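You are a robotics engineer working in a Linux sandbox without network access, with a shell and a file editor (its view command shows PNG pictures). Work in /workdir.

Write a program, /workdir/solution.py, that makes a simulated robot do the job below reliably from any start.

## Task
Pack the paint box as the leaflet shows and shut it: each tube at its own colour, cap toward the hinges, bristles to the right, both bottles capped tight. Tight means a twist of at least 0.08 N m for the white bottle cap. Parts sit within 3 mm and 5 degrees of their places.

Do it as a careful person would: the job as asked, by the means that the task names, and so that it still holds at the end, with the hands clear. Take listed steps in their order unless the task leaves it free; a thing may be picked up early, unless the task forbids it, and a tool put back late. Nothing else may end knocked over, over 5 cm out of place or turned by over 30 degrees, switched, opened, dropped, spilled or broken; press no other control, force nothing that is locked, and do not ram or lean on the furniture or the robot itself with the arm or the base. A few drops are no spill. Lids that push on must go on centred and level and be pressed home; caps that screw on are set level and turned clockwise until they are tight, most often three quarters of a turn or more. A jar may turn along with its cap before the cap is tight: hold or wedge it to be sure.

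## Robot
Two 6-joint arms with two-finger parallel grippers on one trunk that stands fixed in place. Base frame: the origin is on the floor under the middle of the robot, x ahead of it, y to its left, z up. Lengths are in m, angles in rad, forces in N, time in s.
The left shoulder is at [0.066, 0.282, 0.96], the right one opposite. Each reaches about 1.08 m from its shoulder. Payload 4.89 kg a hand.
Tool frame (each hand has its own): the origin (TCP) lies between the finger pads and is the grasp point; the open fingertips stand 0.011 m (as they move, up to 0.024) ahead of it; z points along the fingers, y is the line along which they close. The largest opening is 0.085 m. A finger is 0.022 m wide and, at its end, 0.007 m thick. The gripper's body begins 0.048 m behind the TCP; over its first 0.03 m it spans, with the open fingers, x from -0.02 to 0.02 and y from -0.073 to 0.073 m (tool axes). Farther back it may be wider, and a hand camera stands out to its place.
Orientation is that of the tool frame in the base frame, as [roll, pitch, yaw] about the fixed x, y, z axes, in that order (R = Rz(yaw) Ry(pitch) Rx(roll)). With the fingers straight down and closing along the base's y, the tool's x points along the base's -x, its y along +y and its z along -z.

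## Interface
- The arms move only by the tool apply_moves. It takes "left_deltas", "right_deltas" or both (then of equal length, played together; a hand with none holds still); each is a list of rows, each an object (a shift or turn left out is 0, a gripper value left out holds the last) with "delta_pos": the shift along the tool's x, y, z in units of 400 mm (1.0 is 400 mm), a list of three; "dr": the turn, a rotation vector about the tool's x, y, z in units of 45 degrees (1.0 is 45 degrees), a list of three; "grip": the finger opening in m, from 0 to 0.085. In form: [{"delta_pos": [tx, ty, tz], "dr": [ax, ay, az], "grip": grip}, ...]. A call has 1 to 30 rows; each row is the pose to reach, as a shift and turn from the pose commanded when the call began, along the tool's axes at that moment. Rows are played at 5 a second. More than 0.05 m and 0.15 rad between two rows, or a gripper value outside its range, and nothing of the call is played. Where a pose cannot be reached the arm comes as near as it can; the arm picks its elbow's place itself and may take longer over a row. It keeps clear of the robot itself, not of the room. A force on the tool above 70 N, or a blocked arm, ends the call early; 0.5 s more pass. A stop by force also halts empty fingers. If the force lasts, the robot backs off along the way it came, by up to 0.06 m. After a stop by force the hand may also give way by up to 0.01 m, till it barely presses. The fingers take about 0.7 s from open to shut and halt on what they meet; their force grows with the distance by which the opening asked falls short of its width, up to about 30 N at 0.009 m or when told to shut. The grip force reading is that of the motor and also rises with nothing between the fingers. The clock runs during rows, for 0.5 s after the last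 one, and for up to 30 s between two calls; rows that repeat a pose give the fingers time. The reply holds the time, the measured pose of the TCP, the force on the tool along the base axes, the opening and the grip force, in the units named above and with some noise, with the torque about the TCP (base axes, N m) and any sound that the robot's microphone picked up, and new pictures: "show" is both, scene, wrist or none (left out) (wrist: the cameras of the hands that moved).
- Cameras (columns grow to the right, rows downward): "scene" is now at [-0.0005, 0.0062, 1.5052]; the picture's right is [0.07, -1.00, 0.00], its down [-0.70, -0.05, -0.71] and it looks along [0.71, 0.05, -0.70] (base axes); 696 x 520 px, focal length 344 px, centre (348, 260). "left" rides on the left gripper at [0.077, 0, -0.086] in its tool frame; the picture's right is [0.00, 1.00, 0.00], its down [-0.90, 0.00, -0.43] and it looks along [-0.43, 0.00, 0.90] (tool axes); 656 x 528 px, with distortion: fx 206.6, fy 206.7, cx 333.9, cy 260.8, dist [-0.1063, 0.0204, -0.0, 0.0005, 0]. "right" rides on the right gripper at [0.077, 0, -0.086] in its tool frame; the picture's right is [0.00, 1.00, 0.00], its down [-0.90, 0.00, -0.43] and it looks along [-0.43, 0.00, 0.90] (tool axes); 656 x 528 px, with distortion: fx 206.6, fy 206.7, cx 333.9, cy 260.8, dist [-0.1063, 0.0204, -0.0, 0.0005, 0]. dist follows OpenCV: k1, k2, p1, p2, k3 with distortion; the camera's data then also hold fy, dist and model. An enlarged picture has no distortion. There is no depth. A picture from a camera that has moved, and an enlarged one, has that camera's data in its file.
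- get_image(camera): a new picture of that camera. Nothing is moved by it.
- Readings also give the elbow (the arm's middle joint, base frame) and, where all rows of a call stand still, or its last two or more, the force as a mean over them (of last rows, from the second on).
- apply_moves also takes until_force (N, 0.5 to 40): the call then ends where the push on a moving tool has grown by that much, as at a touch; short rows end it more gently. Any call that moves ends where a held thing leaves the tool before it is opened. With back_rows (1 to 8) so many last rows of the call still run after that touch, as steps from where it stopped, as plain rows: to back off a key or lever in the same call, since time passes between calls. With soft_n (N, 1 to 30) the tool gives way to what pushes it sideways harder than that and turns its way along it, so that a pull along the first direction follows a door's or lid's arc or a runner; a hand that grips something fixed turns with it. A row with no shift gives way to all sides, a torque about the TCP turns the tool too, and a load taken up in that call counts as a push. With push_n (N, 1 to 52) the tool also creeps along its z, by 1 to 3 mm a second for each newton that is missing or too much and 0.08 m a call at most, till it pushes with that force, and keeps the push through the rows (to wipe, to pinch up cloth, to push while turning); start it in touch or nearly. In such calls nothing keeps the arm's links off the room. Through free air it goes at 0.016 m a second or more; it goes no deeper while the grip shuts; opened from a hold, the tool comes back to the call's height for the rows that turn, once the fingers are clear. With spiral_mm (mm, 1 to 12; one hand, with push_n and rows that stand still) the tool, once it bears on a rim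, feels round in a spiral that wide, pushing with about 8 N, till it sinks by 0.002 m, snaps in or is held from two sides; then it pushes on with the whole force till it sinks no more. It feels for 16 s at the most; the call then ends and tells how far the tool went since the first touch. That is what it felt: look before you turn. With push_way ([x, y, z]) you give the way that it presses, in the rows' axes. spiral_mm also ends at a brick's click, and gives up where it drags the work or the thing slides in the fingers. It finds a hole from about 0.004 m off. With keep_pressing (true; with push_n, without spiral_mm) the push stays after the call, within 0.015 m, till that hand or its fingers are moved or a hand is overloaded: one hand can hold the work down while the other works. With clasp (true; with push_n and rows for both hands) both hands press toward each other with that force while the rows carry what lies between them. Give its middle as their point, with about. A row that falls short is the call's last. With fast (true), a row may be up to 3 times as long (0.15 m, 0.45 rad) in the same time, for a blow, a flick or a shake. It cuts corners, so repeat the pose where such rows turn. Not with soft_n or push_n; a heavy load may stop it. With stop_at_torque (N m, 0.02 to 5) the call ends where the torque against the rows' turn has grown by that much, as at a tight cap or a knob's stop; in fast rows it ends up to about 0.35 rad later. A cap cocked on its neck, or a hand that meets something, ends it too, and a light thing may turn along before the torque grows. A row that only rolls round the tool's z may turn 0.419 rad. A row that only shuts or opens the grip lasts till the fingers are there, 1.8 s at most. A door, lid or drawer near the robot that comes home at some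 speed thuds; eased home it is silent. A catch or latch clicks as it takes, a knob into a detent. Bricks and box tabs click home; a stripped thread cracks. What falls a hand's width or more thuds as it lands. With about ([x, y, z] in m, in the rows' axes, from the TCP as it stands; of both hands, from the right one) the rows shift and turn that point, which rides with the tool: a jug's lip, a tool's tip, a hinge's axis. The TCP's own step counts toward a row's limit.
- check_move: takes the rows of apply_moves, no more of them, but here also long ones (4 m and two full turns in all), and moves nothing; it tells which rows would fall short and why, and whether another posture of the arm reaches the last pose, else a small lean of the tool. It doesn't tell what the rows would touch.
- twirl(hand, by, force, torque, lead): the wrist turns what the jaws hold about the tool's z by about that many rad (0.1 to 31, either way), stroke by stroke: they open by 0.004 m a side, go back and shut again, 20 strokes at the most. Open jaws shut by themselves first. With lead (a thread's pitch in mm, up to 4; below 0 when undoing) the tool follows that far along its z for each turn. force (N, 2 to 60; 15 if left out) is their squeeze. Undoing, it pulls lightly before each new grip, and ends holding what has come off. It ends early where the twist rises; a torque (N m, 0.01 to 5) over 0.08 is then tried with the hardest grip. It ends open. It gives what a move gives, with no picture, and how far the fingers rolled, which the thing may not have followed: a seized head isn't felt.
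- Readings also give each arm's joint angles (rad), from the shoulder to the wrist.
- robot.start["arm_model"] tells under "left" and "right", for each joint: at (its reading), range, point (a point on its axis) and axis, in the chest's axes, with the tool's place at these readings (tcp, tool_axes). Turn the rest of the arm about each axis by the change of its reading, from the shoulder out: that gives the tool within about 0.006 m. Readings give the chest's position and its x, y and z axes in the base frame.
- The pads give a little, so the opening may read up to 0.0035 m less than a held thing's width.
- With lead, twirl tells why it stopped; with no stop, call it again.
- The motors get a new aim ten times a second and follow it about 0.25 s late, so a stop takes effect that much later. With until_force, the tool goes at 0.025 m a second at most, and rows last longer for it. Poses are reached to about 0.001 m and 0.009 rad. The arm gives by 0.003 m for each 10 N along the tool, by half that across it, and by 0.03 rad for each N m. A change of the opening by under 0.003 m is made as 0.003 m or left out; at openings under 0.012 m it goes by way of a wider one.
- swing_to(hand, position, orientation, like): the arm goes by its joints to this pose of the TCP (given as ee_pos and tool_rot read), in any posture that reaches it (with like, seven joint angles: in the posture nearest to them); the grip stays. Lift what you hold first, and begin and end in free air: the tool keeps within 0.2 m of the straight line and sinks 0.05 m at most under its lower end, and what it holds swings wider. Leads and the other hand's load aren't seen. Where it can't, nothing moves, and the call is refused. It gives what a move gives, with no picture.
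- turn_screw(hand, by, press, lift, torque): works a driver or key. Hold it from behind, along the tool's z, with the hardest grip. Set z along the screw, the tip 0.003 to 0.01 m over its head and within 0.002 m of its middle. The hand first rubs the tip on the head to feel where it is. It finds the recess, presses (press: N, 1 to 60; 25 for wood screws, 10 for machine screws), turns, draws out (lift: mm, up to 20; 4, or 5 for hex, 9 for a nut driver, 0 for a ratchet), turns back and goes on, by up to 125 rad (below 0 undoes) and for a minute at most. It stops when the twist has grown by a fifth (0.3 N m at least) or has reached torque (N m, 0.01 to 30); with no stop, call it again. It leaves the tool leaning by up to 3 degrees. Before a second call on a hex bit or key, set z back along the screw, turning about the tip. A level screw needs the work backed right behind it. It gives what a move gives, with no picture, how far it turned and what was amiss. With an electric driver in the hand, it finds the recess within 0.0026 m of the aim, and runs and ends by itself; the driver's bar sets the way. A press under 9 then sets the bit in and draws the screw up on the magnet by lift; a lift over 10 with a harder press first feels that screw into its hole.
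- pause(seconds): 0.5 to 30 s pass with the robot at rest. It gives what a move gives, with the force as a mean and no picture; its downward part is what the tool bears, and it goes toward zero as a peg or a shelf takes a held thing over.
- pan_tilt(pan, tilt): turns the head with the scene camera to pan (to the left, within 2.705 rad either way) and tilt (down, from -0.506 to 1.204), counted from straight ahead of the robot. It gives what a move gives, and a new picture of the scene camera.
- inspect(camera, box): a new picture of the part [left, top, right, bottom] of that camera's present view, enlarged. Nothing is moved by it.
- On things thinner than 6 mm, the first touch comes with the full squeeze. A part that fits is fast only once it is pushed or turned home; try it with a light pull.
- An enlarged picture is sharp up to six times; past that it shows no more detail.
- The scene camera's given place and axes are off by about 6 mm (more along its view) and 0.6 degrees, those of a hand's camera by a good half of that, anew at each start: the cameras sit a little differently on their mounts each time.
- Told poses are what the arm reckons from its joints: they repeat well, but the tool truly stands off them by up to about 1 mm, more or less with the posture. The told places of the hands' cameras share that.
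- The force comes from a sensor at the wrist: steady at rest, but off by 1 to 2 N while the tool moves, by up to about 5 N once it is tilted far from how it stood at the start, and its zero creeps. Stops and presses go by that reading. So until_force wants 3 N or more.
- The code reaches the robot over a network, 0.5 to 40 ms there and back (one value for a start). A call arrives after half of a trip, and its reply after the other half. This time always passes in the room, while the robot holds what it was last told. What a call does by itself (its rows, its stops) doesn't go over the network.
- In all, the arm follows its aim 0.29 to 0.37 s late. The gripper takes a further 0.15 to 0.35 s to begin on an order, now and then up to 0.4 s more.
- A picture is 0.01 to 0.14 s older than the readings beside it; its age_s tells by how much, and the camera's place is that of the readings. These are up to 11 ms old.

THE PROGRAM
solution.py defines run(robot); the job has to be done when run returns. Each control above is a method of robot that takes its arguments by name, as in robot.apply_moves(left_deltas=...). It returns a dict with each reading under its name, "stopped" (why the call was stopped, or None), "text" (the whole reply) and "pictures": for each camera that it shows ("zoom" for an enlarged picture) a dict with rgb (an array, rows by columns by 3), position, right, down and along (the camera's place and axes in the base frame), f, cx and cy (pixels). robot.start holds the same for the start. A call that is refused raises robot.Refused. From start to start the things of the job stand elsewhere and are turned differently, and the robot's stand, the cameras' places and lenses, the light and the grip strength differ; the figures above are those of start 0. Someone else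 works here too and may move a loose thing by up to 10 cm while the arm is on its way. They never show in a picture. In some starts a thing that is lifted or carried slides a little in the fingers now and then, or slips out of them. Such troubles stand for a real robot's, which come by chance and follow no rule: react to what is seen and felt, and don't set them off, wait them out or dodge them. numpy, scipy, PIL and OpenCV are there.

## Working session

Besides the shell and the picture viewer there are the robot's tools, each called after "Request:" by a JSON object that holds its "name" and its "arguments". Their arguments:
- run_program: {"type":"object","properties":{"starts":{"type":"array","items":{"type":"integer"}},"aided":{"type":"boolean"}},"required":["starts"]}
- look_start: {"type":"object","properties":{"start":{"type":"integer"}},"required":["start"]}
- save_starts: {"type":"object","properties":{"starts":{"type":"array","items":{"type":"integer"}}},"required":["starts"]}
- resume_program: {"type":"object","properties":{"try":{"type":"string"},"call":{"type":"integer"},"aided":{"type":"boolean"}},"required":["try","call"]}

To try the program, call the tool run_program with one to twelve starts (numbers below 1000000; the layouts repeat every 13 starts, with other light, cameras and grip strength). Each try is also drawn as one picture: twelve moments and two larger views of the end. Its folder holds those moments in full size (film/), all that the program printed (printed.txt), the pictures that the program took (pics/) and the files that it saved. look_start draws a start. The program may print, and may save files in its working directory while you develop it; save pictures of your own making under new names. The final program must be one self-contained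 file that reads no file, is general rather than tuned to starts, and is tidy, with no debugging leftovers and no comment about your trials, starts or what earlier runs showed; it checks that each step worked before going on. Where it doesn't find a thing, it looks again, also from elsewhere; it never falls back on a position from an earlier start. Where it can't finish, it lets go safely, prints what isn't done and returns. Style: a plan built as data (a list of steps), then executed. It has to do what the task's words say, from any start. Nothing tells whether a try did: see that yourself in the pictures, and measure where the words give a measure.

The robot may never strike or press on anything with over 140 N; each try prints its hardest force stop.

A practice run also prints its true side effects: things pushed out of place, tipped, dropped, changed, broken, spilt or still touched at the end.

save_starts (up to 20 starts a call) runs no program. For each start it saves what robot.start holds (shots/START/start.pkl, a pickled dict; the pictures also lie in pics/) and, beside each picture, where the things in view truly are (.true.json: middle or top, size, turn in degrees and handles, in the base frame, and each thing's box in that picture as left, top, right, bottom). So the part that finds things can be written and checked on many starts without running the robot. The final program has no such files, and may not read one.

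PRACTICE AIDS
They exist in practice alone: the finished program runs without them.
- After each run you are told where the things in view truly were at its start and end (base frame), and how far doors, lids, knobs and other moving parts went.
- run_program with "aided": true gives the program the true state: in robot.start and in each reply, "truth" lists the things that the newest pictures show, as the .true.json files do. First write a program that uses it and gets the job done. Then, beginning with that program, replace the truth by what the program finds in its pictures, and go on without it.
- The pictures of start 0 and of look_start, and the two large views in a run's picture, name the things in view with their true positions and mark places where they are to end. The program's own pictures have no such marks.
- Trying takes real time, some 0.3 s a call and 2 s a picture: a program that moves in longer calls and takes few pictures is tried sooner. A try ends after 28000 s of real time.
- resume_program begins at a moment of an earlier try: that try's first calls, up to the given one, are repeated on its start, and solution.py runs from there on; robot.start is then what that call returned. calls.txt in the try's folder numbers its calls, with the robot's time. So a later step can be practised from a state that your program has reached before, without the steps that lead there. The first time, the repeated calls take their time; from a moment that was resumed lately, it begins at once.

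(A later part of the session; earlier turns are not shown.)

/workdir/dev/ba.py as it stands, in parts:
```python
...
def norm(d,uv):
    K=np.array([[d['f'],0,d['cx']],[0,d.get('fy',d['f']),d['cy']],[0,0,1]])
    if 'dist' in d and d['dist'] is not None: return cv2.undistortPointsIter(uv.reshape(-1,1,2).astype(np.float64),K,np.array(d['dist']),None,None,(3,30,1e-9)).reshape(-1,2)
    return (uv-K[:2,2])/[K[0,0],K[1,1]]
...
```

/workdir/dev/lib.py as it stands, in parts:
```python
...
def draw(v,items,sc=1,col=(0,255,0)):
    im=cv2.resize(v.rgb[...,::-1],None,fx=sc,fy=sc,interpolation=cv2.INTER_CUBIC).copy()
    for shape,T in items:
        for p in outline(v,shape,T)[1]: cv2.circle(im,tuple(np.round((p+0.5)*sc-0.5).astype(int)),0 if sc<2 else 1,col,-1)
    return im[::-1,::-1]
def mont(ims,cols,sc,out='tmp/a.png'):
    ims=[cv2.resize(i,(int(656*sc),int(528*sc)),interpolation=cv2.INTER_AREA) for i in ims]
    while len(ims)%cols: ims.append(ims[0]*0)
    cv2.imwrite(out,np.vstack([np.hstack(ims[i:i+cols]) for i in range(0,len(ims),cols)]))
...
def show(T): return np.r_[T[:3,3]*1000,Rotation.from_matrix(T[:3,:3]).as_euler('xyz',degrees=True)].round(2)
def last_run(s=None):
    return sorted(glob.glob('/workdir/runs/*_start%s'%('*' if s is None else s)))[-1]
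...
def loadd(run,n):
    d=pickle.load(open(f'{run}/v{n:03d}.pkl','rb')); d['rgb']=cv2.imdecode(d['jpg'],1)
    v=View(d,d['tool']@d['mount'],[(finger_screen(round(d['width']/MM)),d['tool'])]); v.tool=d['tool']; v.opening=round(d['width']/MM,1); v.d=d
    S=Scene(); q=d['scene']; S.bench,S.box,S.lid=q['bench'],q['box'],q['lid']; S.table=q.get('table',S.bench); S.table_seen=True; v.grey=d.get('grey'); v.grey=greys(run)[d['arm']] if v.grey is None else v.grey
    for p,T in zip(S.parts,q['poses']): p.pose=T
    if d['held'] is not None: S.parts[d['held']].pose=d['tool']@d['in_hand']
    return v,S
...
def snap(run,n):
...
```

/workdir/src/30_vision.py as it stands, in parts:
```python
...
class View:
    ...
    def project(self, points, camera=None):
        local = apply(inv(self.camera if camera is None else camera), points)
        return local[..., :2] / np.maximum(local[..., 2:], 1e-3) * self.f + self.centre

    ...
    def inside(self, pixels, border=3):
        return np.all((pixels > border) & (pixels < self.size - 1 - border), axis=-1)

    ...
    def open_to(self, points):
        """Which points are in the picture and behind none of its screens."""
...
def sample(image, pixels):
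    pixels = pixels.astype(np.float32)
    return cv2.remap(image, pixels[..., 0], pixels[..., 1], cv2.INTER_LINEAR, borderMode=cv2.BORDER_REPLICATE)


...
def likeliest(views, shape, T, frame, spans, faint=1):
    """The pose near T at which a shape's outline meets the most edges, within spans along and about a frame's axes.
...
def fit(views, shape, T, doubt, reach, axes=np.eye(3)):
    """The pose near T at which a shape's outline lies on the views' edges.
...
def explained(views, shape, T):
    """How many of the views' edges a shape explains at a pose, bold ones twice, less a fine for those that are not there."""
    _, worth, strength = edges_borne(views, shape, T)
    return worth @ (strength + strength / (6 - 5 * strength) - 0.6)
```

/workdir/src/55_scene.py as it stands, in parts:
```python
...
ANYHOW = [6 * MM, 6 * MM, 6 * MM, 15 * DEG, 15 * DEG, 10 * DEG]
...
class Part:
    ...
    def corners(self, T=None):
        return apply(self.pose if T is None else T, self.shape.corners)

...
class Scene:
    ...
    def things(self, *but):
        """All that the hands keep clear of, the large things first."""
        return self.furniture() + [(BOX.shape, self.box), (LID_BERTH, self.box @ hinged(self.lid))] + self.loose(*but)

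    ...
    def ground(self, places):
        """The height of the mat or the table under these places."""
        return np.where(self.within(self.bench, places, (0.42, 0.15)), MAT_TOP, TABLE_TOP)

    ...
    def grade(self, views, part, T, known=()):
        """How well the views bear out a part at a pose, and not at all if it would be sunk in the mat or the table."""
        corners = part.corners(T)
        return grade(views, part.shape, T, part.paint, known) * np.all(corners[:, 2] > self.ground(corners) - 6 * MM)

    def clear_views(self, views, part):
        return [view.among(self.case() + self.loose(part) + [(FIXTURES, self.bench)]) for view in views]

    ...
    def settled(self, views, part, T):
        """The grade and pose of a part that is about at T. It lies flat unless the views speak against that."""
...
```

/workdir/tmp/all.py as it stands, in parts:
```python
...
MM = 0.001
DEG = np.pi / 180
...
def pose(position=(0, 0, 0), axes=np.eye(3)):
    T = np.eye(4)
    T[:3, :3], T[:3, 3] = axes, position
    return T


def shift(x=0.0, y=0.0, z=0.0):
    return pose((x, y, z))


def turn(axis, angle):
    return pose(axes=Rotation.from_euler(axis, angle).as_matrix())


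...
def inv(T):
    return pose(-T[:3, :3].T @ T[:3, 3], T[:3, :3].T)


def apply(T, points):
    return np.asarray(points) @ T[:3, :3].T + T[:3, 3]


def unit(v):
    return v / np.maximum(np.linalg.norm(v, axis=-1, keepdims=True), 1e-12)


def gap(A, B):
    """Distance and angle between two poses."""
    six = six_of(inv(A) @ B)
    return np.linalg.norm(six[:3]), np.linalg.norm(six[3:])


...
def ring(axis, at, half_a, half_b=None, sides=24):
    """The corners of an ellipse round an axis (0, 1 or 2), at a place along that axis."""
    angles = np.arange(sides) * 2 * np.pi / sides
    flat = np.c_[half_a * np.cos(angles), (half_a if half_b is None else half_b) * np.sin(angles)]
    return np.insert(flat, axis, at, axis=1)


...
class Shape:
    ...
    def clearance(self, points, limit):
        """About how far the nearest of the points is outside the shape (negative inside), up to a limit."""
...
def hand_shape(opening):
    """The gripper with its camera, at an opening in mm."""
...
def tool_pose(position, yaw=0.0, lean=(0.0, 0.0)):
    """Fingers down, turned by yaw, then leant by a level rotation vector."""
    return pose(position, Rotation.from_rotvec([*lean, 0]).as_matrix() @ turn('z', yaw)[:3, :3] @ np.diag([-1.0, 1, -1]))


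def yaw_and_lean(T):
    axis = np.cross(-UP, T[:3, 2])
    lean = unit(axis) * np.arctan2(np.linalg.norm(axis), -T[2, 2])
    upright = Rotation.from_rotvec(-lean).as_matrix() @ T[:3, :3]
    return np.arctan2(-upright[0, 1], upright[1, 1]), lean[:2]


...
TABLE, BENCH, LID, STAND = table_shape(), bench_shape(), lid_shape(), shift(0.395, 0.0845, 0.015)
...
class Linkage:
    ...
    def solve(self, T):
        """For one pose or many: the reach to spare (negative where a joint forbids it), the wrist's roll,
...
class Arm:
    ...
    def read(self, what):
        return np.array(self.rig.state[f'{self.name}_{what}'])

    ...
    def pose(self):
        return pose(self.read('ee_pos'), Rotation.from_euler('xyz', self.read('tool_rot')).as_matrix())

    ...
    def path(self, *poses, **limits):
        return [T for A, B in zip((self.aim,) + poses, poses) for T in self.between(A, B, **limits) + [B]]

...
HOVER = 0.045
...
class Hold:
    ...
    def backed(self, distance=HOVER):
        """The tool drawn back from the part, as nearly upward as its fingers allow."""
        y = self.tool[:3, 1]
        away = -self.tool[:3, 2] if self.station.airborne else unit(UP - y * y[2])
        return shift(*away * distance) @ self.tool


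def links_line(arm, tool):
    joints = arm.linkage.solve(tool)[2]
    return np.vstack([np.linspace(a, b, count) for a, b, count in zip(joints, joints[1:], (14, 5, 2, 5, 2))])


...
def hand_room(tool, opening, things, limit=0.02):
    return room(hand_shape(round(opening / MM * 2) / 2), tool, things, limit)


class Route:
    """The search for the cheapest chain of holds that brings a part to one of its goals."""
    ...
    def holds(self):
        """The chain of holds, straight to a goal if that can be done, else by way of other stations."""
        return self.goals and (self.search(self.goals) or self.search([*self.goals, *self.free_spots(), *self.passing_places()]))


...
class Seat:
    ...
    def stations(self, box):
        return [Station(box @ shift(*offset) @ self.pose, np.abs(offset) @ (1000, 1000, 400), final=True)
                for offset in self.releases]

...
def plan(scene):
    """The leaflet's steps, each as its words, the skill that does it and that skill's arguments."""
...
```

View /workdir/runs/037_start53/film/09_317s.png

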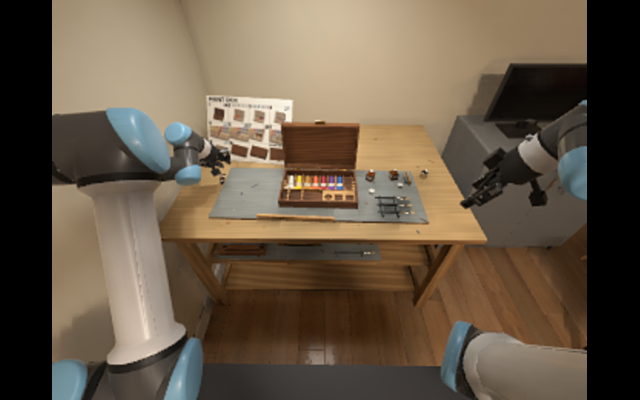

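```bash
cd /workdir && cat > dev/t72.py <<'E'
exec(open('dev/lib.py').read())
run='runs/037_start53'; pk=snap('037_start53',9); arm=pk.rig.left
for n in (59,60,61):
    v,S=loadd(run,n); print(n,show(v.tool),[np.round(np.array(x)/DEG,1) for x in yaw_and_lean(v.tool)])
    print(arm.linkage.solve(v.tool)[2]*1000)
    line=links_line(arm,v.tool); print([ (round(shape.clearance(apply(inv(T),line),.2),3)) for shape,T in S.things()[:4]])
v,S=loadd(run,59); p=S.tubes['umber']; r=Route(S,pk.rig.arms,p,plan(S)[9][3].stations(S.box)); h=r.holds()[0]
for T in (h.backed(),h.tool):
    print(show(T)); print(arm.linkage.solve(T)[2]*1000); line=links_line(arm,T); print([ (round(shape.clearance(apply(inv(T),line),.2),3)) for shape,T in S.things()[:4]])
    for i,s in enumerate(TABLE.solids): print(i,(apply(inv(S.table),line)@s.planes[:,:3].T+s.planes[:,3]).max(1).min())
E
python dev/t72.py
```

```text
59 [ 886.6   420.9   853.5  -157.22   28.07 -153.5 ] [np.float64(20.7), array([ -9.3, -34.3])]
[[ 358.76  470.29 1259.22]
 [ 641.54  542.45  997.5 ]
 [ 668.48  436.87  997.5 ]
 [ 652.03  432.67  986.94]
 [ 750.83  457.89 1050.34]
 [ 774.38  451.47 1016.2 ]]
[np.float64(0.089), 0.2, 0.2, 0.2]
60 [ 887.2   420.6   853.2  -157.33   28.02 -153.78] [np.float64(20.5), array([ -9.4, -34.2])]
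[[ 359.19  470.29 1258.79]
 [ 642.52  542.49  997.68]
 [ 669.43  436.9   997.68]
 [ 652.94  432.7   987.16]
 [ 751.91  457.91 1050.31]
 [ 775.38  451.44 1016.12]]
[np.float64(0.089), 0.2, 0.2, 0.2]
61 [ 887.2   421.4   852.7  -157.33   28.02 -153.78] [np.float64(20.5), array([ -9.4, -34.2])]
[[ 359.37  470.69 1258.55]
 [ 642.41  543.16  997.21]
 [ 669.44  437.6   997.21]
 [ 652.96  433.38  986.69]
 [ 751.91  458.71 1049.81]
 [ 775.38  452.24 1015.62]]
[np.float64(0.088), 0.2, 0.2, 0.2]
[ 872.58  475.05  812.56 -157.2    28.02 -153.57]
[[ 366.51  499.45 1244.71]
 [ 619.86  587.13  958.71]
 [ 655.49  484.16  958.71]
 [ 639.21  478.52  948.56]
 [ 736.99  512.36 1009.48]
 [ 760.51  505.89  975.32]]
[np.float64(0.044), np.float64(0.197), 0.2, 0.2]
0 0.20856225004745865
1 0.04404371840841559
2 0.26725932615420384
3 0.363543518583451
[ 876.63  460.2   770.28 -157.2    28.02 -153.57]
[[ 388.92  499.04 1218.65]
 [ 625.98  575.05  915.84]
 [ 659.25  471.29  915.84]
 [ 642.9   466.04  905.58]
 [ 741.04  497.51  967.19]
 [ 764.56  491.04  933.04]]
[np.float64(0.056), np.float64(0.154), 0.2, 0.2]
0 0.16558069925519414
1 0.05611964297033589
2 0.2631985147708548
3 0.355143347533892
```

```bash
cd /workdir && for r in runs/0[23]*; do n=$(grep -c "route [a-z ]* [0-9]*s [lr]^" $r/log.txt 2>/dev/null); [ "$n" != 0 -a -n "$n" ] && { echo "## $r $n"; grep -A9 "route [a-z ]* [0-9]*s [lr]^" $r/log.txt | grep "route\|TROUBLE" | cut -c1-150 | head -8; }; done 2>/dev/null | head -90
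```

```text
## runs/035_start45 3
  511/325 route divider 6s r^(0.60,-0.06) y-8 l43/-22 o6 c1.5 | l^(0.65,-0.03) y4 l-45/-11 o12 c2.3 | l^(0.63,-0.01) y90 l-35/0 o6 c2.1 | r^(0.65,-0.0
  541/337 route divider 3s l^(0.63,-0.01) y89 l-35/-0 o6 c1.1 | r^(0.65,-0.07) y13 l41/33 o12 c2.7 | r^(0.65,-0.07) y13 l41/33 o6 c2.7 | l^(0.61,-0.05
  569/350 route divider 1s r^(0.65,-0.07) y13 l41/33 o6 c1.8 | l^(0.61,-0.05) y-17 l37/-44 o12 c2.1 | l(0.76,-0.05) y-180 l0/-50 o6 c2.1
  593/365 route divider 0s l(0.76,-0.05) y180 l-0/-50 o6 c2.0
## runs/035_start49 3
  416/274 route divider 4s r^(0.62,-0.07) y-1 l45/7 o6 c1.3 | l^(0.58,-0.03) y-9 l-43/15 o12 c2.3 | l^(0.60,-0.02) y-95 l-35/3 o6 c2.1 | r^(0.62,-0.08
  447/289 route divider 4s l^(0.60,-0.02) y-95 l-34/3 o6 c1.1 | r^(0.62,-0.08) y8 l43/30 o12 c2.7 | r^(0.62,-0.08) y8 l43/30 o6 c2.7 | l^(0.58,-0.05) 
  476/302 route divider 1s r^(0.62,-0.08) y8 l43/30 o6 c1.7 | l^(0.58,-0.05) y-22 l33/-47 o12 c2.1 | l(0.73,-0.07) y175 l-4/-50 o6 c2.1
  502/317 route divider 0s l(0.73,-0.07) y175 l-4/-50 o6 c2.1
## runs/036_start46 1
  350/250 route keeper bar 1s r^(0.61,0.06) y-0 l45/0 o6 c1.3 | l^(0.67,0.09) y-0 l-45/0 o12 c2.3 | l(0.85,0.11) y90 l0/0 o6 c1.8
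  373/263 route keeper bar 0s l(0.85,0.11) y89 l0/0 o6 c0.4
## runs/036_start49 3
  375/261 route divider 4s r^(0.62,-0.07) y-1 l45/7 o6 c1.3 | l^(0.58,-0.03) y-9 l-43/15 o12 c2.3 | l^(0.60,-0.02) y-95 l-35/3 o6 c2.1 | r^(0.62,-0.08
  402/274 route divider 3s l^(0.60,-0.02) y-95 l-35/3 o6 c1.1 | r^(0.62,-0.08) y8 l43/30 o12 c2.7 | r^(0.62,-0.08) y8 l43/30 o6 c2.7 | l^(0.58,-0.05) 
  427/287 route divider 1s r^(0.62,-0.08) y8 l43/29 o6 c1.7 | l^(0.58,-0.05) y-22 l33/-47 o12 c2.1 | l(0.73,-0.07) y175 l-4/-50 o6 c2.1
  447/299 route divider 0s l(0.73,-0.07) y175 l-4/-50 o6 c2.1
## runs/036_start51 4
  511/342 route keeper bar 4s l^(0.60,0.00) y0 l44/-0 o6 c1.2 | r^(0.72,-0.00) y13 l40/33 o12 c3.8 | r(0.85,-0.07) y-89 l30/0 o6 c3.4
  520/343 TROUBLE no clear way for the right arm [60, 55] [28, 23]
  523/345 route keeper bar 5s l^(0.60,0.00) y0 l44/-0 o6 c3.2 | r^(0.72,-0.00) y13 l40/33 o12 c3.8 | r(0.85,-0.07) y-89 l30/0 o6 c3.4
  529/346 TROUBLE no clear way for the right arm [60, 55] [28, 23]
  551/358 route keeper bar 0s l(0.82,0.34) y-45 l2/-1 o12 c0.9 | l(0.85,0.05) y-89 l-0/-0 o6 c0.8
  574/369 route keeper bar 6s l^(0.60,0.00) y0 l44/-0 o6 c5.2 | r^(0.72,-0.00) y13 l40/33 o12 c3.8 | r(0.85,-0.07) y-89 l30/0 o6 c3.4
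  586/370 TROUBLE no clear way for the right arm [71, 67] [26, 29]
  588/372 route keeper bar 6s 
## runs/037_start51 4
  574/379 route divider 2s r^(0.66,0.02) y18 l36/44 o6 c2.1 | l^(0.61,-0.01) y-17 l37/-44 o12 c3.1 | l^(0.61,-0.01) y-17 l37/-44 o6 c3.1 | r^(0.66,0.0
  584/382 TROUBLE the left arm was stopped: fell short [43, 58] [43, 58]
  587/384 route divider 2s r^(0.61,0.01) y-162 l-36/-44 o6 c2.6 | l^(0.66,0.04) y-17 l-37/44 o12 c3.1 | l^(0.66,0.04) y-17 l-37/44 o6 c3.1 | r^(0.61,0
  624/400 route divider 1s l^(0.66,0.04) y-17 l-37/43 o6 c2.1 | r^(0.61,0.02) y17 l-37/-44 o12 c2.1 | r(0.77,0.00) y-180 l0/-50 o6 c2.1
  631/403 TROUBLE the right arm was stopped: fell short [50, 50] [50, 50]
  633/405 route divider 1s l^(0.66,0.04) y-17 l-37/43 o6 c4.1 | r^(0.61,0.02) y17 l-37/-44 o12 c2.1 | r(0.77,0.00) y-180 l0/-50 o6 c2.1
  645/410 TROUBLE the right arm was stopped: fell short [50, 50] [50, 50]
  648/412 TROUBLE the divider is not in its place [50, 50] [50, 50]
```

```bash
cd /workdir && sed -n 379,411p runs/037_start51/calls.txt | cut -c1-100 | tr '\n' ';'; cat > dev/t73.py <<'E'
exec(open('dev/lib.py').read())
pk=snap('037_start51',11); L,R=pk.rig.arms
def tp(x,y,z,yaw,a,b): return tool_pose((x,y,z),yaw*DEG,(a*DEG,b*DEG))
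for run,ns in (('037_start51',range(95,99)),('036_start49',range(70,92)),('035_start45',range(85,110))):
  for n in ns:
    try: v,S=loadd('runs/'+run,n)
    except Exception as e: continue
    a=L if v.d['arm']=='left' else R; O,w=v.d['other']
    if gap(O,v.tool)[0]>.25: continue
    la,lb=links_line(a,v.tool),links_line(a.other,O)
    print(run,n,a.name,show(v.tool),show(O),'hands %.0f'%(1000*hand_room(v.tool,v.d['width'],[(hand_shape(round(w/MM)),O)],.1)),'links %.0f'%(1000*np.linalg.norm(la[:,None]-lb,axis=2).min()), np.round(a.linkage.solve(v.tool)[:2],2))
E
python dev/t73.py
```

```text
379 573.9 s apply_moves;380 580.1 s apply_moves;381 582.8 s apply_moves;382 584.4 s apply_moves;383 585.9 s pause;384 586.9 s pause;385 591.0 s apply_moves;386 593.0 s apply_moves;387 599.8 s apply_moves;388 601.8 s apply_moves;389 606.2 s apply_moves;390 606.2 s inspect;391 607.5 s apply_moves;392 607.5 s inspect;393 608.9 s apply_moves;394 609.9 s apply_moves;395 611.9 s apply_moves;396 613.4 s apply_moves;397 614.6 s apply_moves;398 615.8 s apply_moves;399 622.1 s apply_moves;400 623.9 s apply_moves;401 626.1 s apply_moves;402 629.3 s apply_moves;403 630.9 s apply_moves;404 632.4 s pause;405 633.4 s pause;406 637.3 s apply_moves;407 639.1 s apply_moves;408 640.2 s apply_moves;409 643.4 s apply_moves;410 645.0 s apply_moves;411 646.5 s pause;037_start51 96 left [ 686.1   107.5   988.6  -127.02  -27.1   149.43] [613.6    9.   952.6  127.6  -26.81  30.6 ] hands 34 links 266 [0.06 0.53]
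037_start51 97 left [ 685.8    65.4  1011.6  -127.08  -27.1   149.43] [613.7    9.   952.6  127.6  -26.87  30.6 ] hands 41 links 246 [0.04 0.48]
036_start49 72 left [ 594.1    40.9   985.2  -134.36   -6.99  168.39] [ 624.7   -68.5   980.1   134.82   -7.28 -177.96] hands 45 links 387 [0.26 0.1 ]
036_start49 73 left [ 590.7    -1.2  1007.7  -134.36   -6.88  168.39] [ 624.7   -68.4   980.1   134.82   -7.28 -177.96] hands 24 links 346 [0.24 0.  ]
036_start49 74 right [ 635.4  -148.    994.3   130.98  -20.8  -162.72] [ 602.8   -19.1   961.4  -179.68   35.12   85.43] hands 61 links 390 [ 0.17 -0.41]
036_start49 75 right [ 639.7  -106.3  1016.2   131.09  -20.8  -162.72] [ 602.8   -19.2   961.3  -179.68   35.12   85.43] hands 46 links 352 [ 0.15 -0.34]
036_start49 76 left [ 549.5   -34.8  1056.7   127.48   26.81  144.67] [ 619.7   -77.4   989.3   131.49  -20.51 -162.89] hands 36 links 242 [ 0.23 -0.39]
036_start49 77 left [546.3  -77.   994.5  127.48  26.81 144.67] [ 619.7   -77.3   989.3   131.49  -20.51 -162.89] hands 19 links 247 [ 0.21 -0.47]
035_start45 93 left [ 642.5    48.7   985.9  -134.7     6.99 -172.92] [601.7  -59.6  981.4  133.1   13.81 166.04] hands 45 links 388 [ 0.32 -0.33]
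035_start45 94 left [ 642.      5.8  1008.4  -134.7     7.1  -172.92] [601.7  -59.7  981.4  133.1   13.81 166.04] hands 26 links 348 [ 0.3  -0.43]
035_start45 95 right [ 671.6  -138.6   995.7   130.69  -21.03 -157.74] [ 630.2   -10.1   960.9  -179.51  -35.12  -90.7 ] hands 63 links 393 [ 0.12 -0.47]
035_start45 96 right [ 671.5   -95.8  1018.    130.69  -20.91 -157.68] [ 630.2   -10.    960.9  -179.51  -35.12  -90.7 ] hands 33 links 354 [ 0.1  -0.41]
035_start45 97 left [ 578.2  -30.4 1057.8  127.6   27.1  149.2] [ 651.6   -67.7   989.2   130.86  -20.91 -157.68] hands 39 links 247 [ 0.2  -0.47]
035_start45 98 left [578.  -72.9 994.9 127.6  27.1 149.2] [ 651.6   -67.9   989.1   130.86  -20.91 -157.68] hands 19 links 244 [ 0.19 -0.54]
```

```bash
cd /workdir && cat > dev/t73.py <<'E'
exec(open('dev/lib.py').read())
pk=snap('037_start51',11); L,R=pk.rig.arms
def tp(x,y,z,yaw,a,b): return tool_pose((x,y,z),yaw*DEG,(a*DEG,b*DEG))
v,S=loadd('runs/037_start51',97)
for name,giver,G,taker,T in [('a',R,tp(.66,.02,.98,18,36,44),L,tp(.61,-.01,.955,-17,37,-44)),('b',L,tp(.66,.04,.98,-17,-37,43),R,tp(.61,.02,.955,17,-37,-44))]:
    hover=T@shift(z=-HOVER)
    for n,U in [('tool',T),('hover',hover)]+[('aside%+.2f'%s,shift(z=.02)@hover@shift(y=s)) for s in (.06,-.06)]:
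        la,lb=links_line(taker,U),links_line(giver,G); d=np.linalg.norm(la[:,None]-lb,axis=2)
        print(name,n,'hands %.0f'%(1000*hand_room(U,.016,[(hand_shape(4),G)],.1)),'links %.0f'%(1000*d.min()),np.unravel_index(d.argmin(),d.shape),np.round(taker.linkage.solve(U)[:2],2), 'hand-links %.0f'%(1000*hand_shape(4).clearance(apply(inv(G),la),.3)))
    print((taker.linkage.solve(hover)[2]*1000).round())
E
python dev/t73.py
```

```text
a tool hands 10 links 239 (np.int64(25), np.int64(4)) [ 0.23 -0.37] hand-links 135
a hover hands 37 links 214 (np.int64(25), np.int64(3)) [ 0.22 -0.48] hand-links 142
a aside+0.06 hands 34 links 235 (np.int64(25), np.int64(3)) [ 0.24 -0.39] hand-links 150
a aside-0.06 hands 53 links 191 (np.int64(25), np.int64(2)) [ 0.19 -0.55] hand-links 148
[[ 209.  225. 1308.]
 [ 436.  -19. 1101.]
 [ 357.  -93. 1101.]
 [ 343.  -78. 1099.]
 [ 425. -166. 1109.]
 [ 452. -143. 1087.]]
b tool hands 14 links 228 (np.int64(25), np.int64(4)) [0.22 0.39] hand-links 112
b hover hands 26 links 200 (np.int64(25), np.int64(3)) [0.21 0.49] hand-links 156
b aside+0.06 hands 33 links 185 (np.int64(25), np.int64(3)) [0.18 0.57] hand-links 139
b aside-0.06 hands 40 links 212 (np.int64(25), np.int64(3)) [0.23 0.41] hand-links 160
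[[ 247. -253. 1304.]
 [ 474.   -5. 1103.]
 [ 357.  102. 1103.]
 [ 344.   88. 1101.]
 [ 425.  176. 1109.]
 [ 452.  153. 1087.]]
```

```bash
cd /workdir && cat > dev/t74.py <<'E'
exec(open('dev/lib.py').read())
run='runs/037_start61'; ims=[]
for n in (83,84,94,95):
    v,S=loadd(run,n); p=S.dipper
    print(n,show(p.pose),[ (a['centre'],a.get('turn'),a.get('size')) for a in v.d['truth'] if 'dipper' in a['name']])
    ims.append(draw(v,[(p.shape,p.pose)],2))
mont(ims,2,1.0)
print(show(S.bench))
E
python dev/t74.py; grep -h "route dipper" runs/*_start9/log.txt runs/*_start48/log.txt | head
```

```text
83 [ 804.75 -434.01  768.    163.36   90.      0.  ] [([0.806, -0.439, 0.76], None, [0.032, 0.032, 0.03])]
84 [ 804.75 -434.01  768.    163.36   90.      0.  ] [([0.806, -0.439, 0.76], None, [0.032, 0.032, 0.03])]
94 [ 805.63 -439.38  756.     61.9    90.      0.  ] [([0.806, -0.439, 0.76], None, [0.032, 0.032, 0.03])]
95 [ 805.63 -439.38  756.     61.9    90.      0.  ] [([0.806, -0.439, 0.76], None, [0.032, 0.032, 0.03])]
[828.77   8.55 752.     0.     0.   -91.24]
  432/299 route dipper 0s r(0.82,-0.46) y-72 l48/15 o12 c1.8 | r(0.78,-0.04) y59 l34/-21 o6 c1.2
  439/303 route dipper 2s r(0.80,-0.43) y103 l-47/-11 o12 c2.1 | r(0.60,-0.23) y-1 l-1/-30 o6 c0.9 | l(0.61,-0.23) y-1 l0/-0 o12 c0.0 | l(0.78,-0.03) y59 l-0/-0 o6 c0.1
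  453/308 route dipper 2s r(0.81,-0.43) y-82 l-34/-5 o12 c1.3 | r(0.62,-0.23) y-1 l1/30 o6 c0.9 | l(0.61,-0.23) y-1 l0/-0 o12 c0.0 | l(0.78,-0.03) y59 l-0/-0 o6 c0.1
  479/320 route dipper 2s r(0.81,-0.43) y72 l-38/12 o12 c1.2 | r(0.59,-0.23) y-1 l-1/-40 o6 c1.1 | r(0.63,-0.23) y-1 l1/50 o12 c1.7 | r(0.78,-0.04) y59 l34/-21 o6 c1.2
  513/324 route dipper 0s r(0.81,-0.45) y59 l17/4 o12 c0.3 | r(0.78,-0.03) y59 l-9/5 o6 c0.2
  530/333 route dipper 0s r(0.78,-0.03) y59 l-8/5 o6 c0.2<sys>:0: UserWarning: Gimbal lock detected. Setting third angle to zero since it is not possible to uniquely determine all angles.
grep: runs/*_start9/log.txt: No such file or directory
```

View /workdir/tmp/a.png

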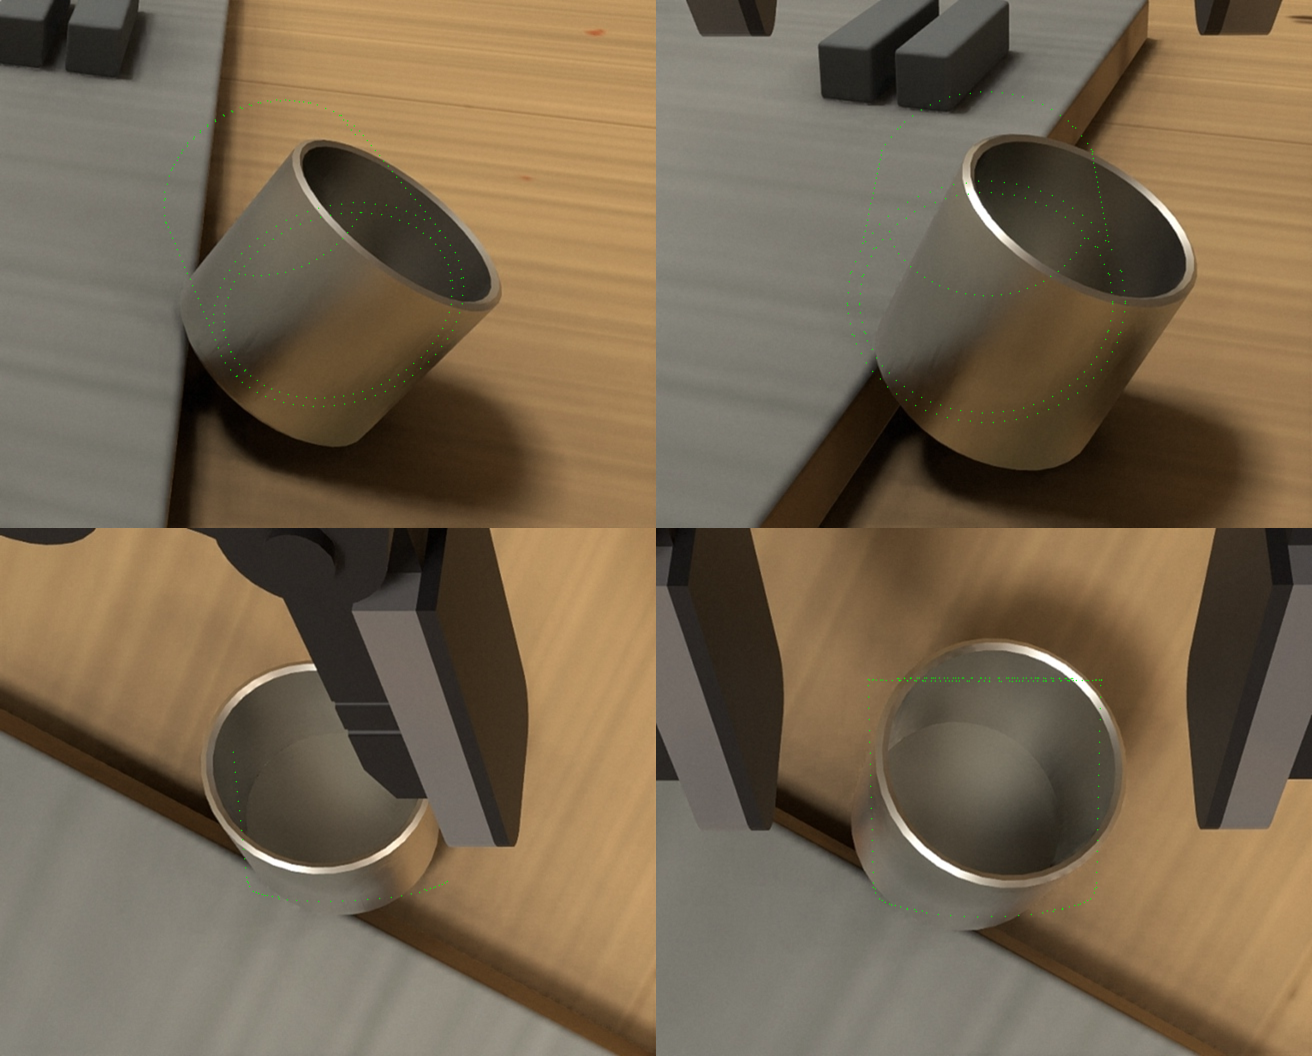

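```bash
cd /workdir && grep -h "settled v[0-9]* \(dipper\|cap\)" runs/03[5-7]*/log.txt | sed 's/.*settled v[0-9]* //' | awk '{gsub(/[\[\],]/,""); print $1, int($4/5)*5}' | sort | uniq -c | tr '\n' ';'; echo; cat > dev/t75.py <<'E'
exec(open('dev/lib.py').read())
import warnings; warnings.simplefilter('ignore')
def axis(T): return np.r_[T[:3,3]*1000, np.arccos(T[2,2])/DEG, np.arctan2(T[1,2],T[0,2])/DEG].round(0)
for run,n in [('037_start61',84),('037_start61',95),('037_start61',110),('037_start61',89)]+[(r,int(k)) for r,k in (a.split(':') for a in sys.argv[1:])]:
    (a,_),(b,S)=loadd('runs/'+run,n-1),loadd('runs/'+run,n); p=S.dipper; views=S.clear_views([a,b],p); t0=time.time()
    mark,T=S.settled([a,b],p,p.pose); t1=time.time()
    print(run,n,'start',axis(p.pose),'->',axis(T),'%.2f %.0f'%(mark,explained(views,p.shape,T)),'%.1fs'%(t1-t0))
    for reach in (5,8):
        t1=time.time()
        fits=[fit(views,p.shape,pose(T[:3,3])@turn('z',y*DEG)@turn('y',t*DEG),ANYHOW,reach*MM) for t in (25,65,115,155) for y in range(0,360,60)]
        sc=[explained(views,p.shape,U) for U in fits]
        for i in np.argsort(sc)[::-1][:4]: print('   ',reach,axis(fits[i]),'%.2f %.0f'%(S.grade(views,p,fits[i]),sc[i]),'%.1fs'%(time.time()-t1))
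E
grep -n "settled v[0-9]* dipper" runs/*_start48/log.txt; python dev/t75.py
```

```text
      1 cap 40;      2 cap 5;      2 cap 55;      4 cap 60;     26 cap 65;     23 cap 70;      5 cap 75;      2 dipper 15;      3 dipper 20;      3 dipper 25;      3 dipper 30;      1 dipper 35;      3 dipper 40;      3 dipper 45;      2 dipper 50;      3 dipper 55;      8 dipper 60;      5 dipper 65;      2 dipper 70;      5 dipper 75;
187:  439/303   settled v82 dipper [47, 47, 47] [   2.5   -3.4   -0.7 -175.    -0.6   17.8]
190:  453/308   settled v84 dipper [46, 46, 46] [  2.9   0.3   1.8  20.    1.3 147.3]
193:  466/313   settled v86 dipper [26, 26, 25] [  1.4   0.4  -2.8  38.5 149.1  -3.3]
198:  513/324   settled v91 dipper [72, 76, 76] [ -1.8   0.3  -4.1 172.2 -22.5  24.2]
201:  520/328   settled v93 dipper [59, 63, 62] [ -0.4   0.6  -1.1   0.2  -0.8 151.1]
214:  553/351   settled v100 dipper [71, 71, 66] [-1.7  0.3 -2.8 -0.1  2.3  1.4]
037_start61 84 start [ 805. -434.  768.   90. -163.] -> [ 813. -441.  768.   90.   13.] 0.21 -133 1.3s
    5 [ 810. -439.  764.  114.   10.] 0.29 -66 4.5s
    5 [ 807. -443.  770.  158.  109.] 0.25 -70 4.5s
    5 [ 813. -441.  768.  114.  -77.] 0.25 -80 4.6s
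    5 [ 810. -440.  770.  158. -101.] 0.23 -83 4.6s
    8 [ 805. -440.  765.   65.   70.] 0.27 -50 5.3s
    8 [ 814. -440.  761.  116.   12.] 0.28 -71 5.4s
    8 [ 808. -437.  764.  120.  -71.] 0.25 -71 5.4s
    8 [ 807. -440.  761.  134.  137.] 0.28 -72 5.4s
037_start61 95 start [ 806. -439.  756.   90.  -62.] -> [ 811. -444.  757.   92.  118.] 0.38 6 1.4s
    5 [ 808. -440.  756.  157.   76.] 0.49 69 4.5s
    5 [ 810. -443.  760.  151.  179.] 0.43 62 4.5s
    5 [ 809. -443.  761.   26.   -7.] 0.40 56 4.6s
    5 [ 808. -444.  758.  169.    7.] 0.45 52 4.6s
    8 [ 806. -438.  757.  153.   91.] 0.53 99 5.0s
    8 [ 806. -438.  757.  153.   91.] 0.51 89 5.1s
    8 [ 806. -439.  759.  153.   88.] 0.51 71 5.1s
    8 [ 810. -440.  749.  135.   37.] 0.00 65 5.1s
037_start61 110 start [ 680. -256.  768.   90.   -1.] -> [ 680. -263.  770.   85.  179.] 0.50 40 1.4s
    5 [ 683. -261.  788.  135.  -97.] 0.45 47 4.1s
    5 [ 683. -264.  792.   85.  179.] 0.47 33 4.2s
    5 [ 683. -262.  786.  144.   97.] 0.39 28 4.2s
    5 [ 682. -266.  775.  137.  -98.] 0.39 25 4.2s
    8 [ 684. -264.  796.   88.   89.] 0.53 84 5.0s
    8 [ 683. -262.  788.  140.  -98.] 0.46 50 5.0s
    8 [ 683. -262.  792.  113.   91.] 0.46 50 5.0s
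    8 [ 683. -264.  792.   85.  179.] 0.48 35 5.1s
037_start61 89 start [ 755. -347.  769.   86. -178.] -> [ 743. -349.  768.   90.    2.] 0.19 -147 1.4s
    5 [ 751. -347.  762.  108.  -68.] 0.00 8 4.7s
    5 [ 741. -349.  769.   31.    2.] 0.34 -17 4.8s
    5 [ 743. -350.  765.   26.  -30.] 0.00 -40 4.8s
    5 [ 746. -347.  766.  111.   66.] 0.00 -51 4.9s
    8 [ 752. -347.  762.  104.  -71.] 0.00 14 5.3s
    8 [ 742. -348.  770.   27.   -3.] 0.35 -8 5.3s
    8 [ 744. -342.  768.   98.   83.] 0.33 -13 5.4s
    8 [ 751. -347.  762.   71.  114.] 0.00 -24 5.4s
```

```bash
cd /workdir && cat > dev/t75.py <<'E'
exec(open('dev/lib.py').read())
import warnings; warnings.simplefilter('ignore')
def axis(T): return np.r_[T[:3,3]*1000, np.arccos(T[2,2])/DEG, np.arctan2(T[1,2],T[0,2])/DEG].round(0)
r48=os.path.basename(last_run(48))
for run,n in [('037_start61',84),('037_start61',95),('037_start61',110),('037_start61',89),(r48,82),(r48,84),(r48,86),(r48,91)]:
    (a,_),(b,S)=loadd('runs/'+run,n-1),loadd('runs/'+run,n); p=S.dipper; views=S.clear_views([a,b],p); t0=time.time()
    mark,T=S.settled([a,b],p,p.pose); t1=time.time()
    print(run,n,'start',axis(p.pose),'->',axis(T),'%.2f %.0f'%(mark,explained(views,p.shape,T)),'%.1fs'%(t1-t0))
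    t1=time.time(); fits=[]
    for t in (25,155):
      for y in range(0,360,45):
        U=pose(p.pose[:3,3])@turn('z',y*DEG)@turn('y',t*DEG); c=p.corners(U); U=shift(z=np.max(S.ground(c)-c[:,2]))@U
        U=likeliest(views,p.shape,U,pose(U[:3,3]),[12*MM,12*MM,0,0,0,0]); fits.append(fit(views,p.shape,U,ANYHOW,3*MM))
    sc=[explained(views,p.shape,U) for U in fits]
    for i in np.argsort(sc)[::-1][:3]: print('   ',axis(fits[i]),'%.2f %.0f'%(S.grade(views,p,fits[i]),sc[i]),'%.1fs'%(time.time()-t1))
E
python dev/t75.py
```

```text
037_start61 84 start [ 805. -434.  768.   90. -163.] -> [ 813. -441.  768.   90.   13.] 0.21 -133 1.4s
    [ 806. -439.  760.   26.  -89.] 0.77 371 3.5s
    [ 806. -439.  760.   26.  -90.] 0.74 347 3.5s
    [ 806. -440.  761.  154.   89.] 0.76 297 3.5s
037_start61 95 start [ 806. -439.  756.   90.  -62.] -> [ 811. -444.  757.   92.  118.] 0.38 6 1.4s
    [ 806. -439.  761.  154.   90.] 0.55 114 3.2s
    [ 806. -439.  761.   25.  -92.] 0.49 92 3.3s
    [ 809. -443.  762.  153.  179.] 0.45 71 3.3s
037_start61 110 start [ 680. -256.  768.   90.   -1.] -> [ 680. -263.  770.   85.  179.] 0.50 40 1.4s
    [ 682. -266.  788.  159.  104.] 0.44 36 3.0s
    [ 681. -266.  775.  136.  -97.] 0.40 25 3.0s
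    [ 681. -266.  764.  144.   95.] 0.00 12 3.0s
037_start61 89 start [ 755. -347.  769.   86. -178.] -> [ 743. -349.  768.   90.    2.] 0.19 -147 1.4s
    [ 744. -338.  773.   31.   -9.] 0.36 31 3.3s
    [ 747. -333.  767.   26.  -24.] 0.36 28 3.3s
    [ 746. -340.  770.   25.   28.] 0.28 -64 3.4s
035_start48 82 start [ 808. -442.  756.   90.  -72.] -> [ 806. -445.  756.   90.  106.] 0.38 10 1.4s
    [ 805. -440.  759.  153.   96.] 0.60 152 3.0s
    [ 802. -444.  755.  165.  176.] 0.56 123 3.1s
    [ 803. -446.  759.  167. -156.] 0.56 121 3.1s
035_start48 84 start [ 805. -442.  753.   78.  103.] -> [ 806. -441.  756.   64.   99.] 0.46 53 1.4s
    [ 806. -440.  761.   26.  -92.] 0.74 217 2.9s
    [ 807. -440.  759.  155.   90.] 0.65 110 2.9s
    [ 807. -440.  758.   25.  -84.] 0.53 86 2.9s
035_start48 86 start [ 806. -440.  756.   64.   98.] -> [ 807. -443.  756.   90.  -77.] 0.25 -90 1.3s
    [ 806. -439.  760.   25.  -91.] 0.71 333 3.4s
    [ 806. -439.  760.   25.  -91.] 0.71 331 3.4s
    [ 806. -440.  761.  155.   90.] 0.62 131 3.5s
035_start48 91 start [ 806. -441.  756.  170.   72.] -> [ 806. -440.  761.   26.  -92.] 0.76 163 1.3s
    [ 806. -440.  761.   26.  -92.] 0.68 209 3.1s
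    [ 806. -440.  760.  156.   91.] 0.67 158 3.2s
    [ 806. -440.  755.  157.   96.] 0.55 92 3.2s
```

```bash
cd /workdir && cat > dev/t76.py <<'E'
exec(open('dev/lib.py').read())
import warnings,re; warnings.simplefilter('ignore')
def rough(v,T,z,r):
    pts=apply(T,np.vstack([ring(2,z,k*r) for k in (.25,.5,.75,1)])*MM); n=T[:3,2]*np.sign(z)
    facing=n@unit(v.camera[:3,3]-pts.mean(0)); pts=pts[v.open_to(pts)]
    if facing<.4 or len(pts)<60: return None
    b=sample(v.tints,v.project(pts)[None])[0,:,0]; return round(float(np.ptp(np.percentile(b,(5,95)))),2)
out={}
for run in sorted(glob.glob('runs/03[4-7]*')):
    log=open(run+'/log.txt').read()
    for n,name,g in re.findall(r'settled v(\d+) (dipper|cap) \[\d+, (\d+)',log):
        if int(g)<55: continue
        try: vs=[loadd(run,int(n)-k)[0] for k in (0,1)]; S=loadd(run,int(n)+1)[1]; S0=loadd(run,int(n))[1]
        except Exception: continue
        for p,q in zip(S.parts,S0.parts):
            if p.name==name and q.pose is not None and vs[0].inside(vs[0].project(q.pose[:3,3]),100) and gap(vs[0].tool,q.pose)[0]<.09:
                T=S0.settled(vs,q,q.pose)[1]; h,r=(15,12) if name=='dipper' else (7.1,10)
                for v in vs:
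                    for z in (h,-h):
                        x=rough(v,T,z,r)
                        if x is not None: out.setdefault((name,'open' if (z>0)==(name=='dipper') else 'closed'),[]).append((x,run[5:],n,round(np.arccos(T[2,2])/DEG)))
for k,v in out.items():
    v.sort(); print(k,len(v),[x[0] for x in v]); print('   ',v[:3],v[-3:])
E
timeout 560 python dev/t76.py
```

```text
('dipper', 'open') 33 [0.28, 0.29, 0.3, 0.31, 0.34, 0.36, 0.4, 0.48, 0.49, 0.49, 0.51, 0.52, 0.54, 0.57, 0.59, 0.6, 0.62, 0.62, 0.67, 0.67, 0.7, 0.72, 0.73, 0.75, 0.75, 0.77, 0.82, 1.02, 1.1, 1.1, 1.17, 1.18, 1.27]
    [(0.28, '036_start54', '80', 0), (0.29, '036_start52', '80', 0), (0.3, '035_start44', '82', 0)] [(1.17, '036_start49', '91', 0), (1.18, '036_start49', '84', 0), (1.27, '035_start45', '105', 0)]
('cap', 'closed') 62 [0.02, 0.03, 0.04, 0.04, 0.06, 0.06, 0.06, 0.07, 0.14, 0.15, 0.17, 0.17, 0.18, 0.19, 0.2, 0.21, 0.22, 0.22, 0.22, 0.22, 0.23, 0.23, 0.23, 0.23, 0.24, 0.24, 0.24, 0.25, 0.25, 0.26, 0.27, 0.29, 0.29, 0.29, 0.29, 0.29, 0.3, 0.31, 0.31, 0.32, 0.33, 0.34, 0.35, 0.38, 0.4, 0.4, 0.4, 0.42, 0.43, 0.43, 0.45, 0.45, 0.45, 0.45, 0.46, 0.47, 0.47, 0.47, 0.47, 0.47, 0.49, 0.56]
    [(0.02, '036_start49', '117', 0), (0.03, '035_start43', '111', 2), (0.04, '036_start46', '124', 3)] [(0.47, '037_start76', '222', 2), (0.49, '036_start46', '121', 2), (0.56, '035_start43', '121', 0)]
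('dipper', 'closed') 7 [0.52, 0.72, 0.72, 0.75, 0.75, 0.76, 0.81]
    [(0.52, '035_start48', '100', 180), (0.72, '035_start43', '85', 180), (0.72, '035_start45', '116', 180)] [(0.75, '035_start45', '118', 180), (0.76, '035_start45', '116', 180), (0.81, '035_start48', '100', 180)]
('cap', 'open') 2 [0.02, 0.25]
    [(0.02, '037_start76', '199', 179), (0.25, '037_start76', '199', 179)] [(0.02, '037_start76', '199', 179), (0.25, '037_start76', '199', 179)]
```

```bash
cd /workdir && cat > dev/t77.py <<'E'
exec(open('dev/lib.py').read())
ims=[]
for run,n in [('035_start48',100),('035_start43',85),('035_start45',116),('037_start76',199)]:
    for k in (1,0):
        v,S=loadd('runs/'+run,n-k); ims.append(v.rgb[::-1,::-1,::-1])
mont(ims,4,.6)
E
python dev/t77.py
```

```text
(no output)
```

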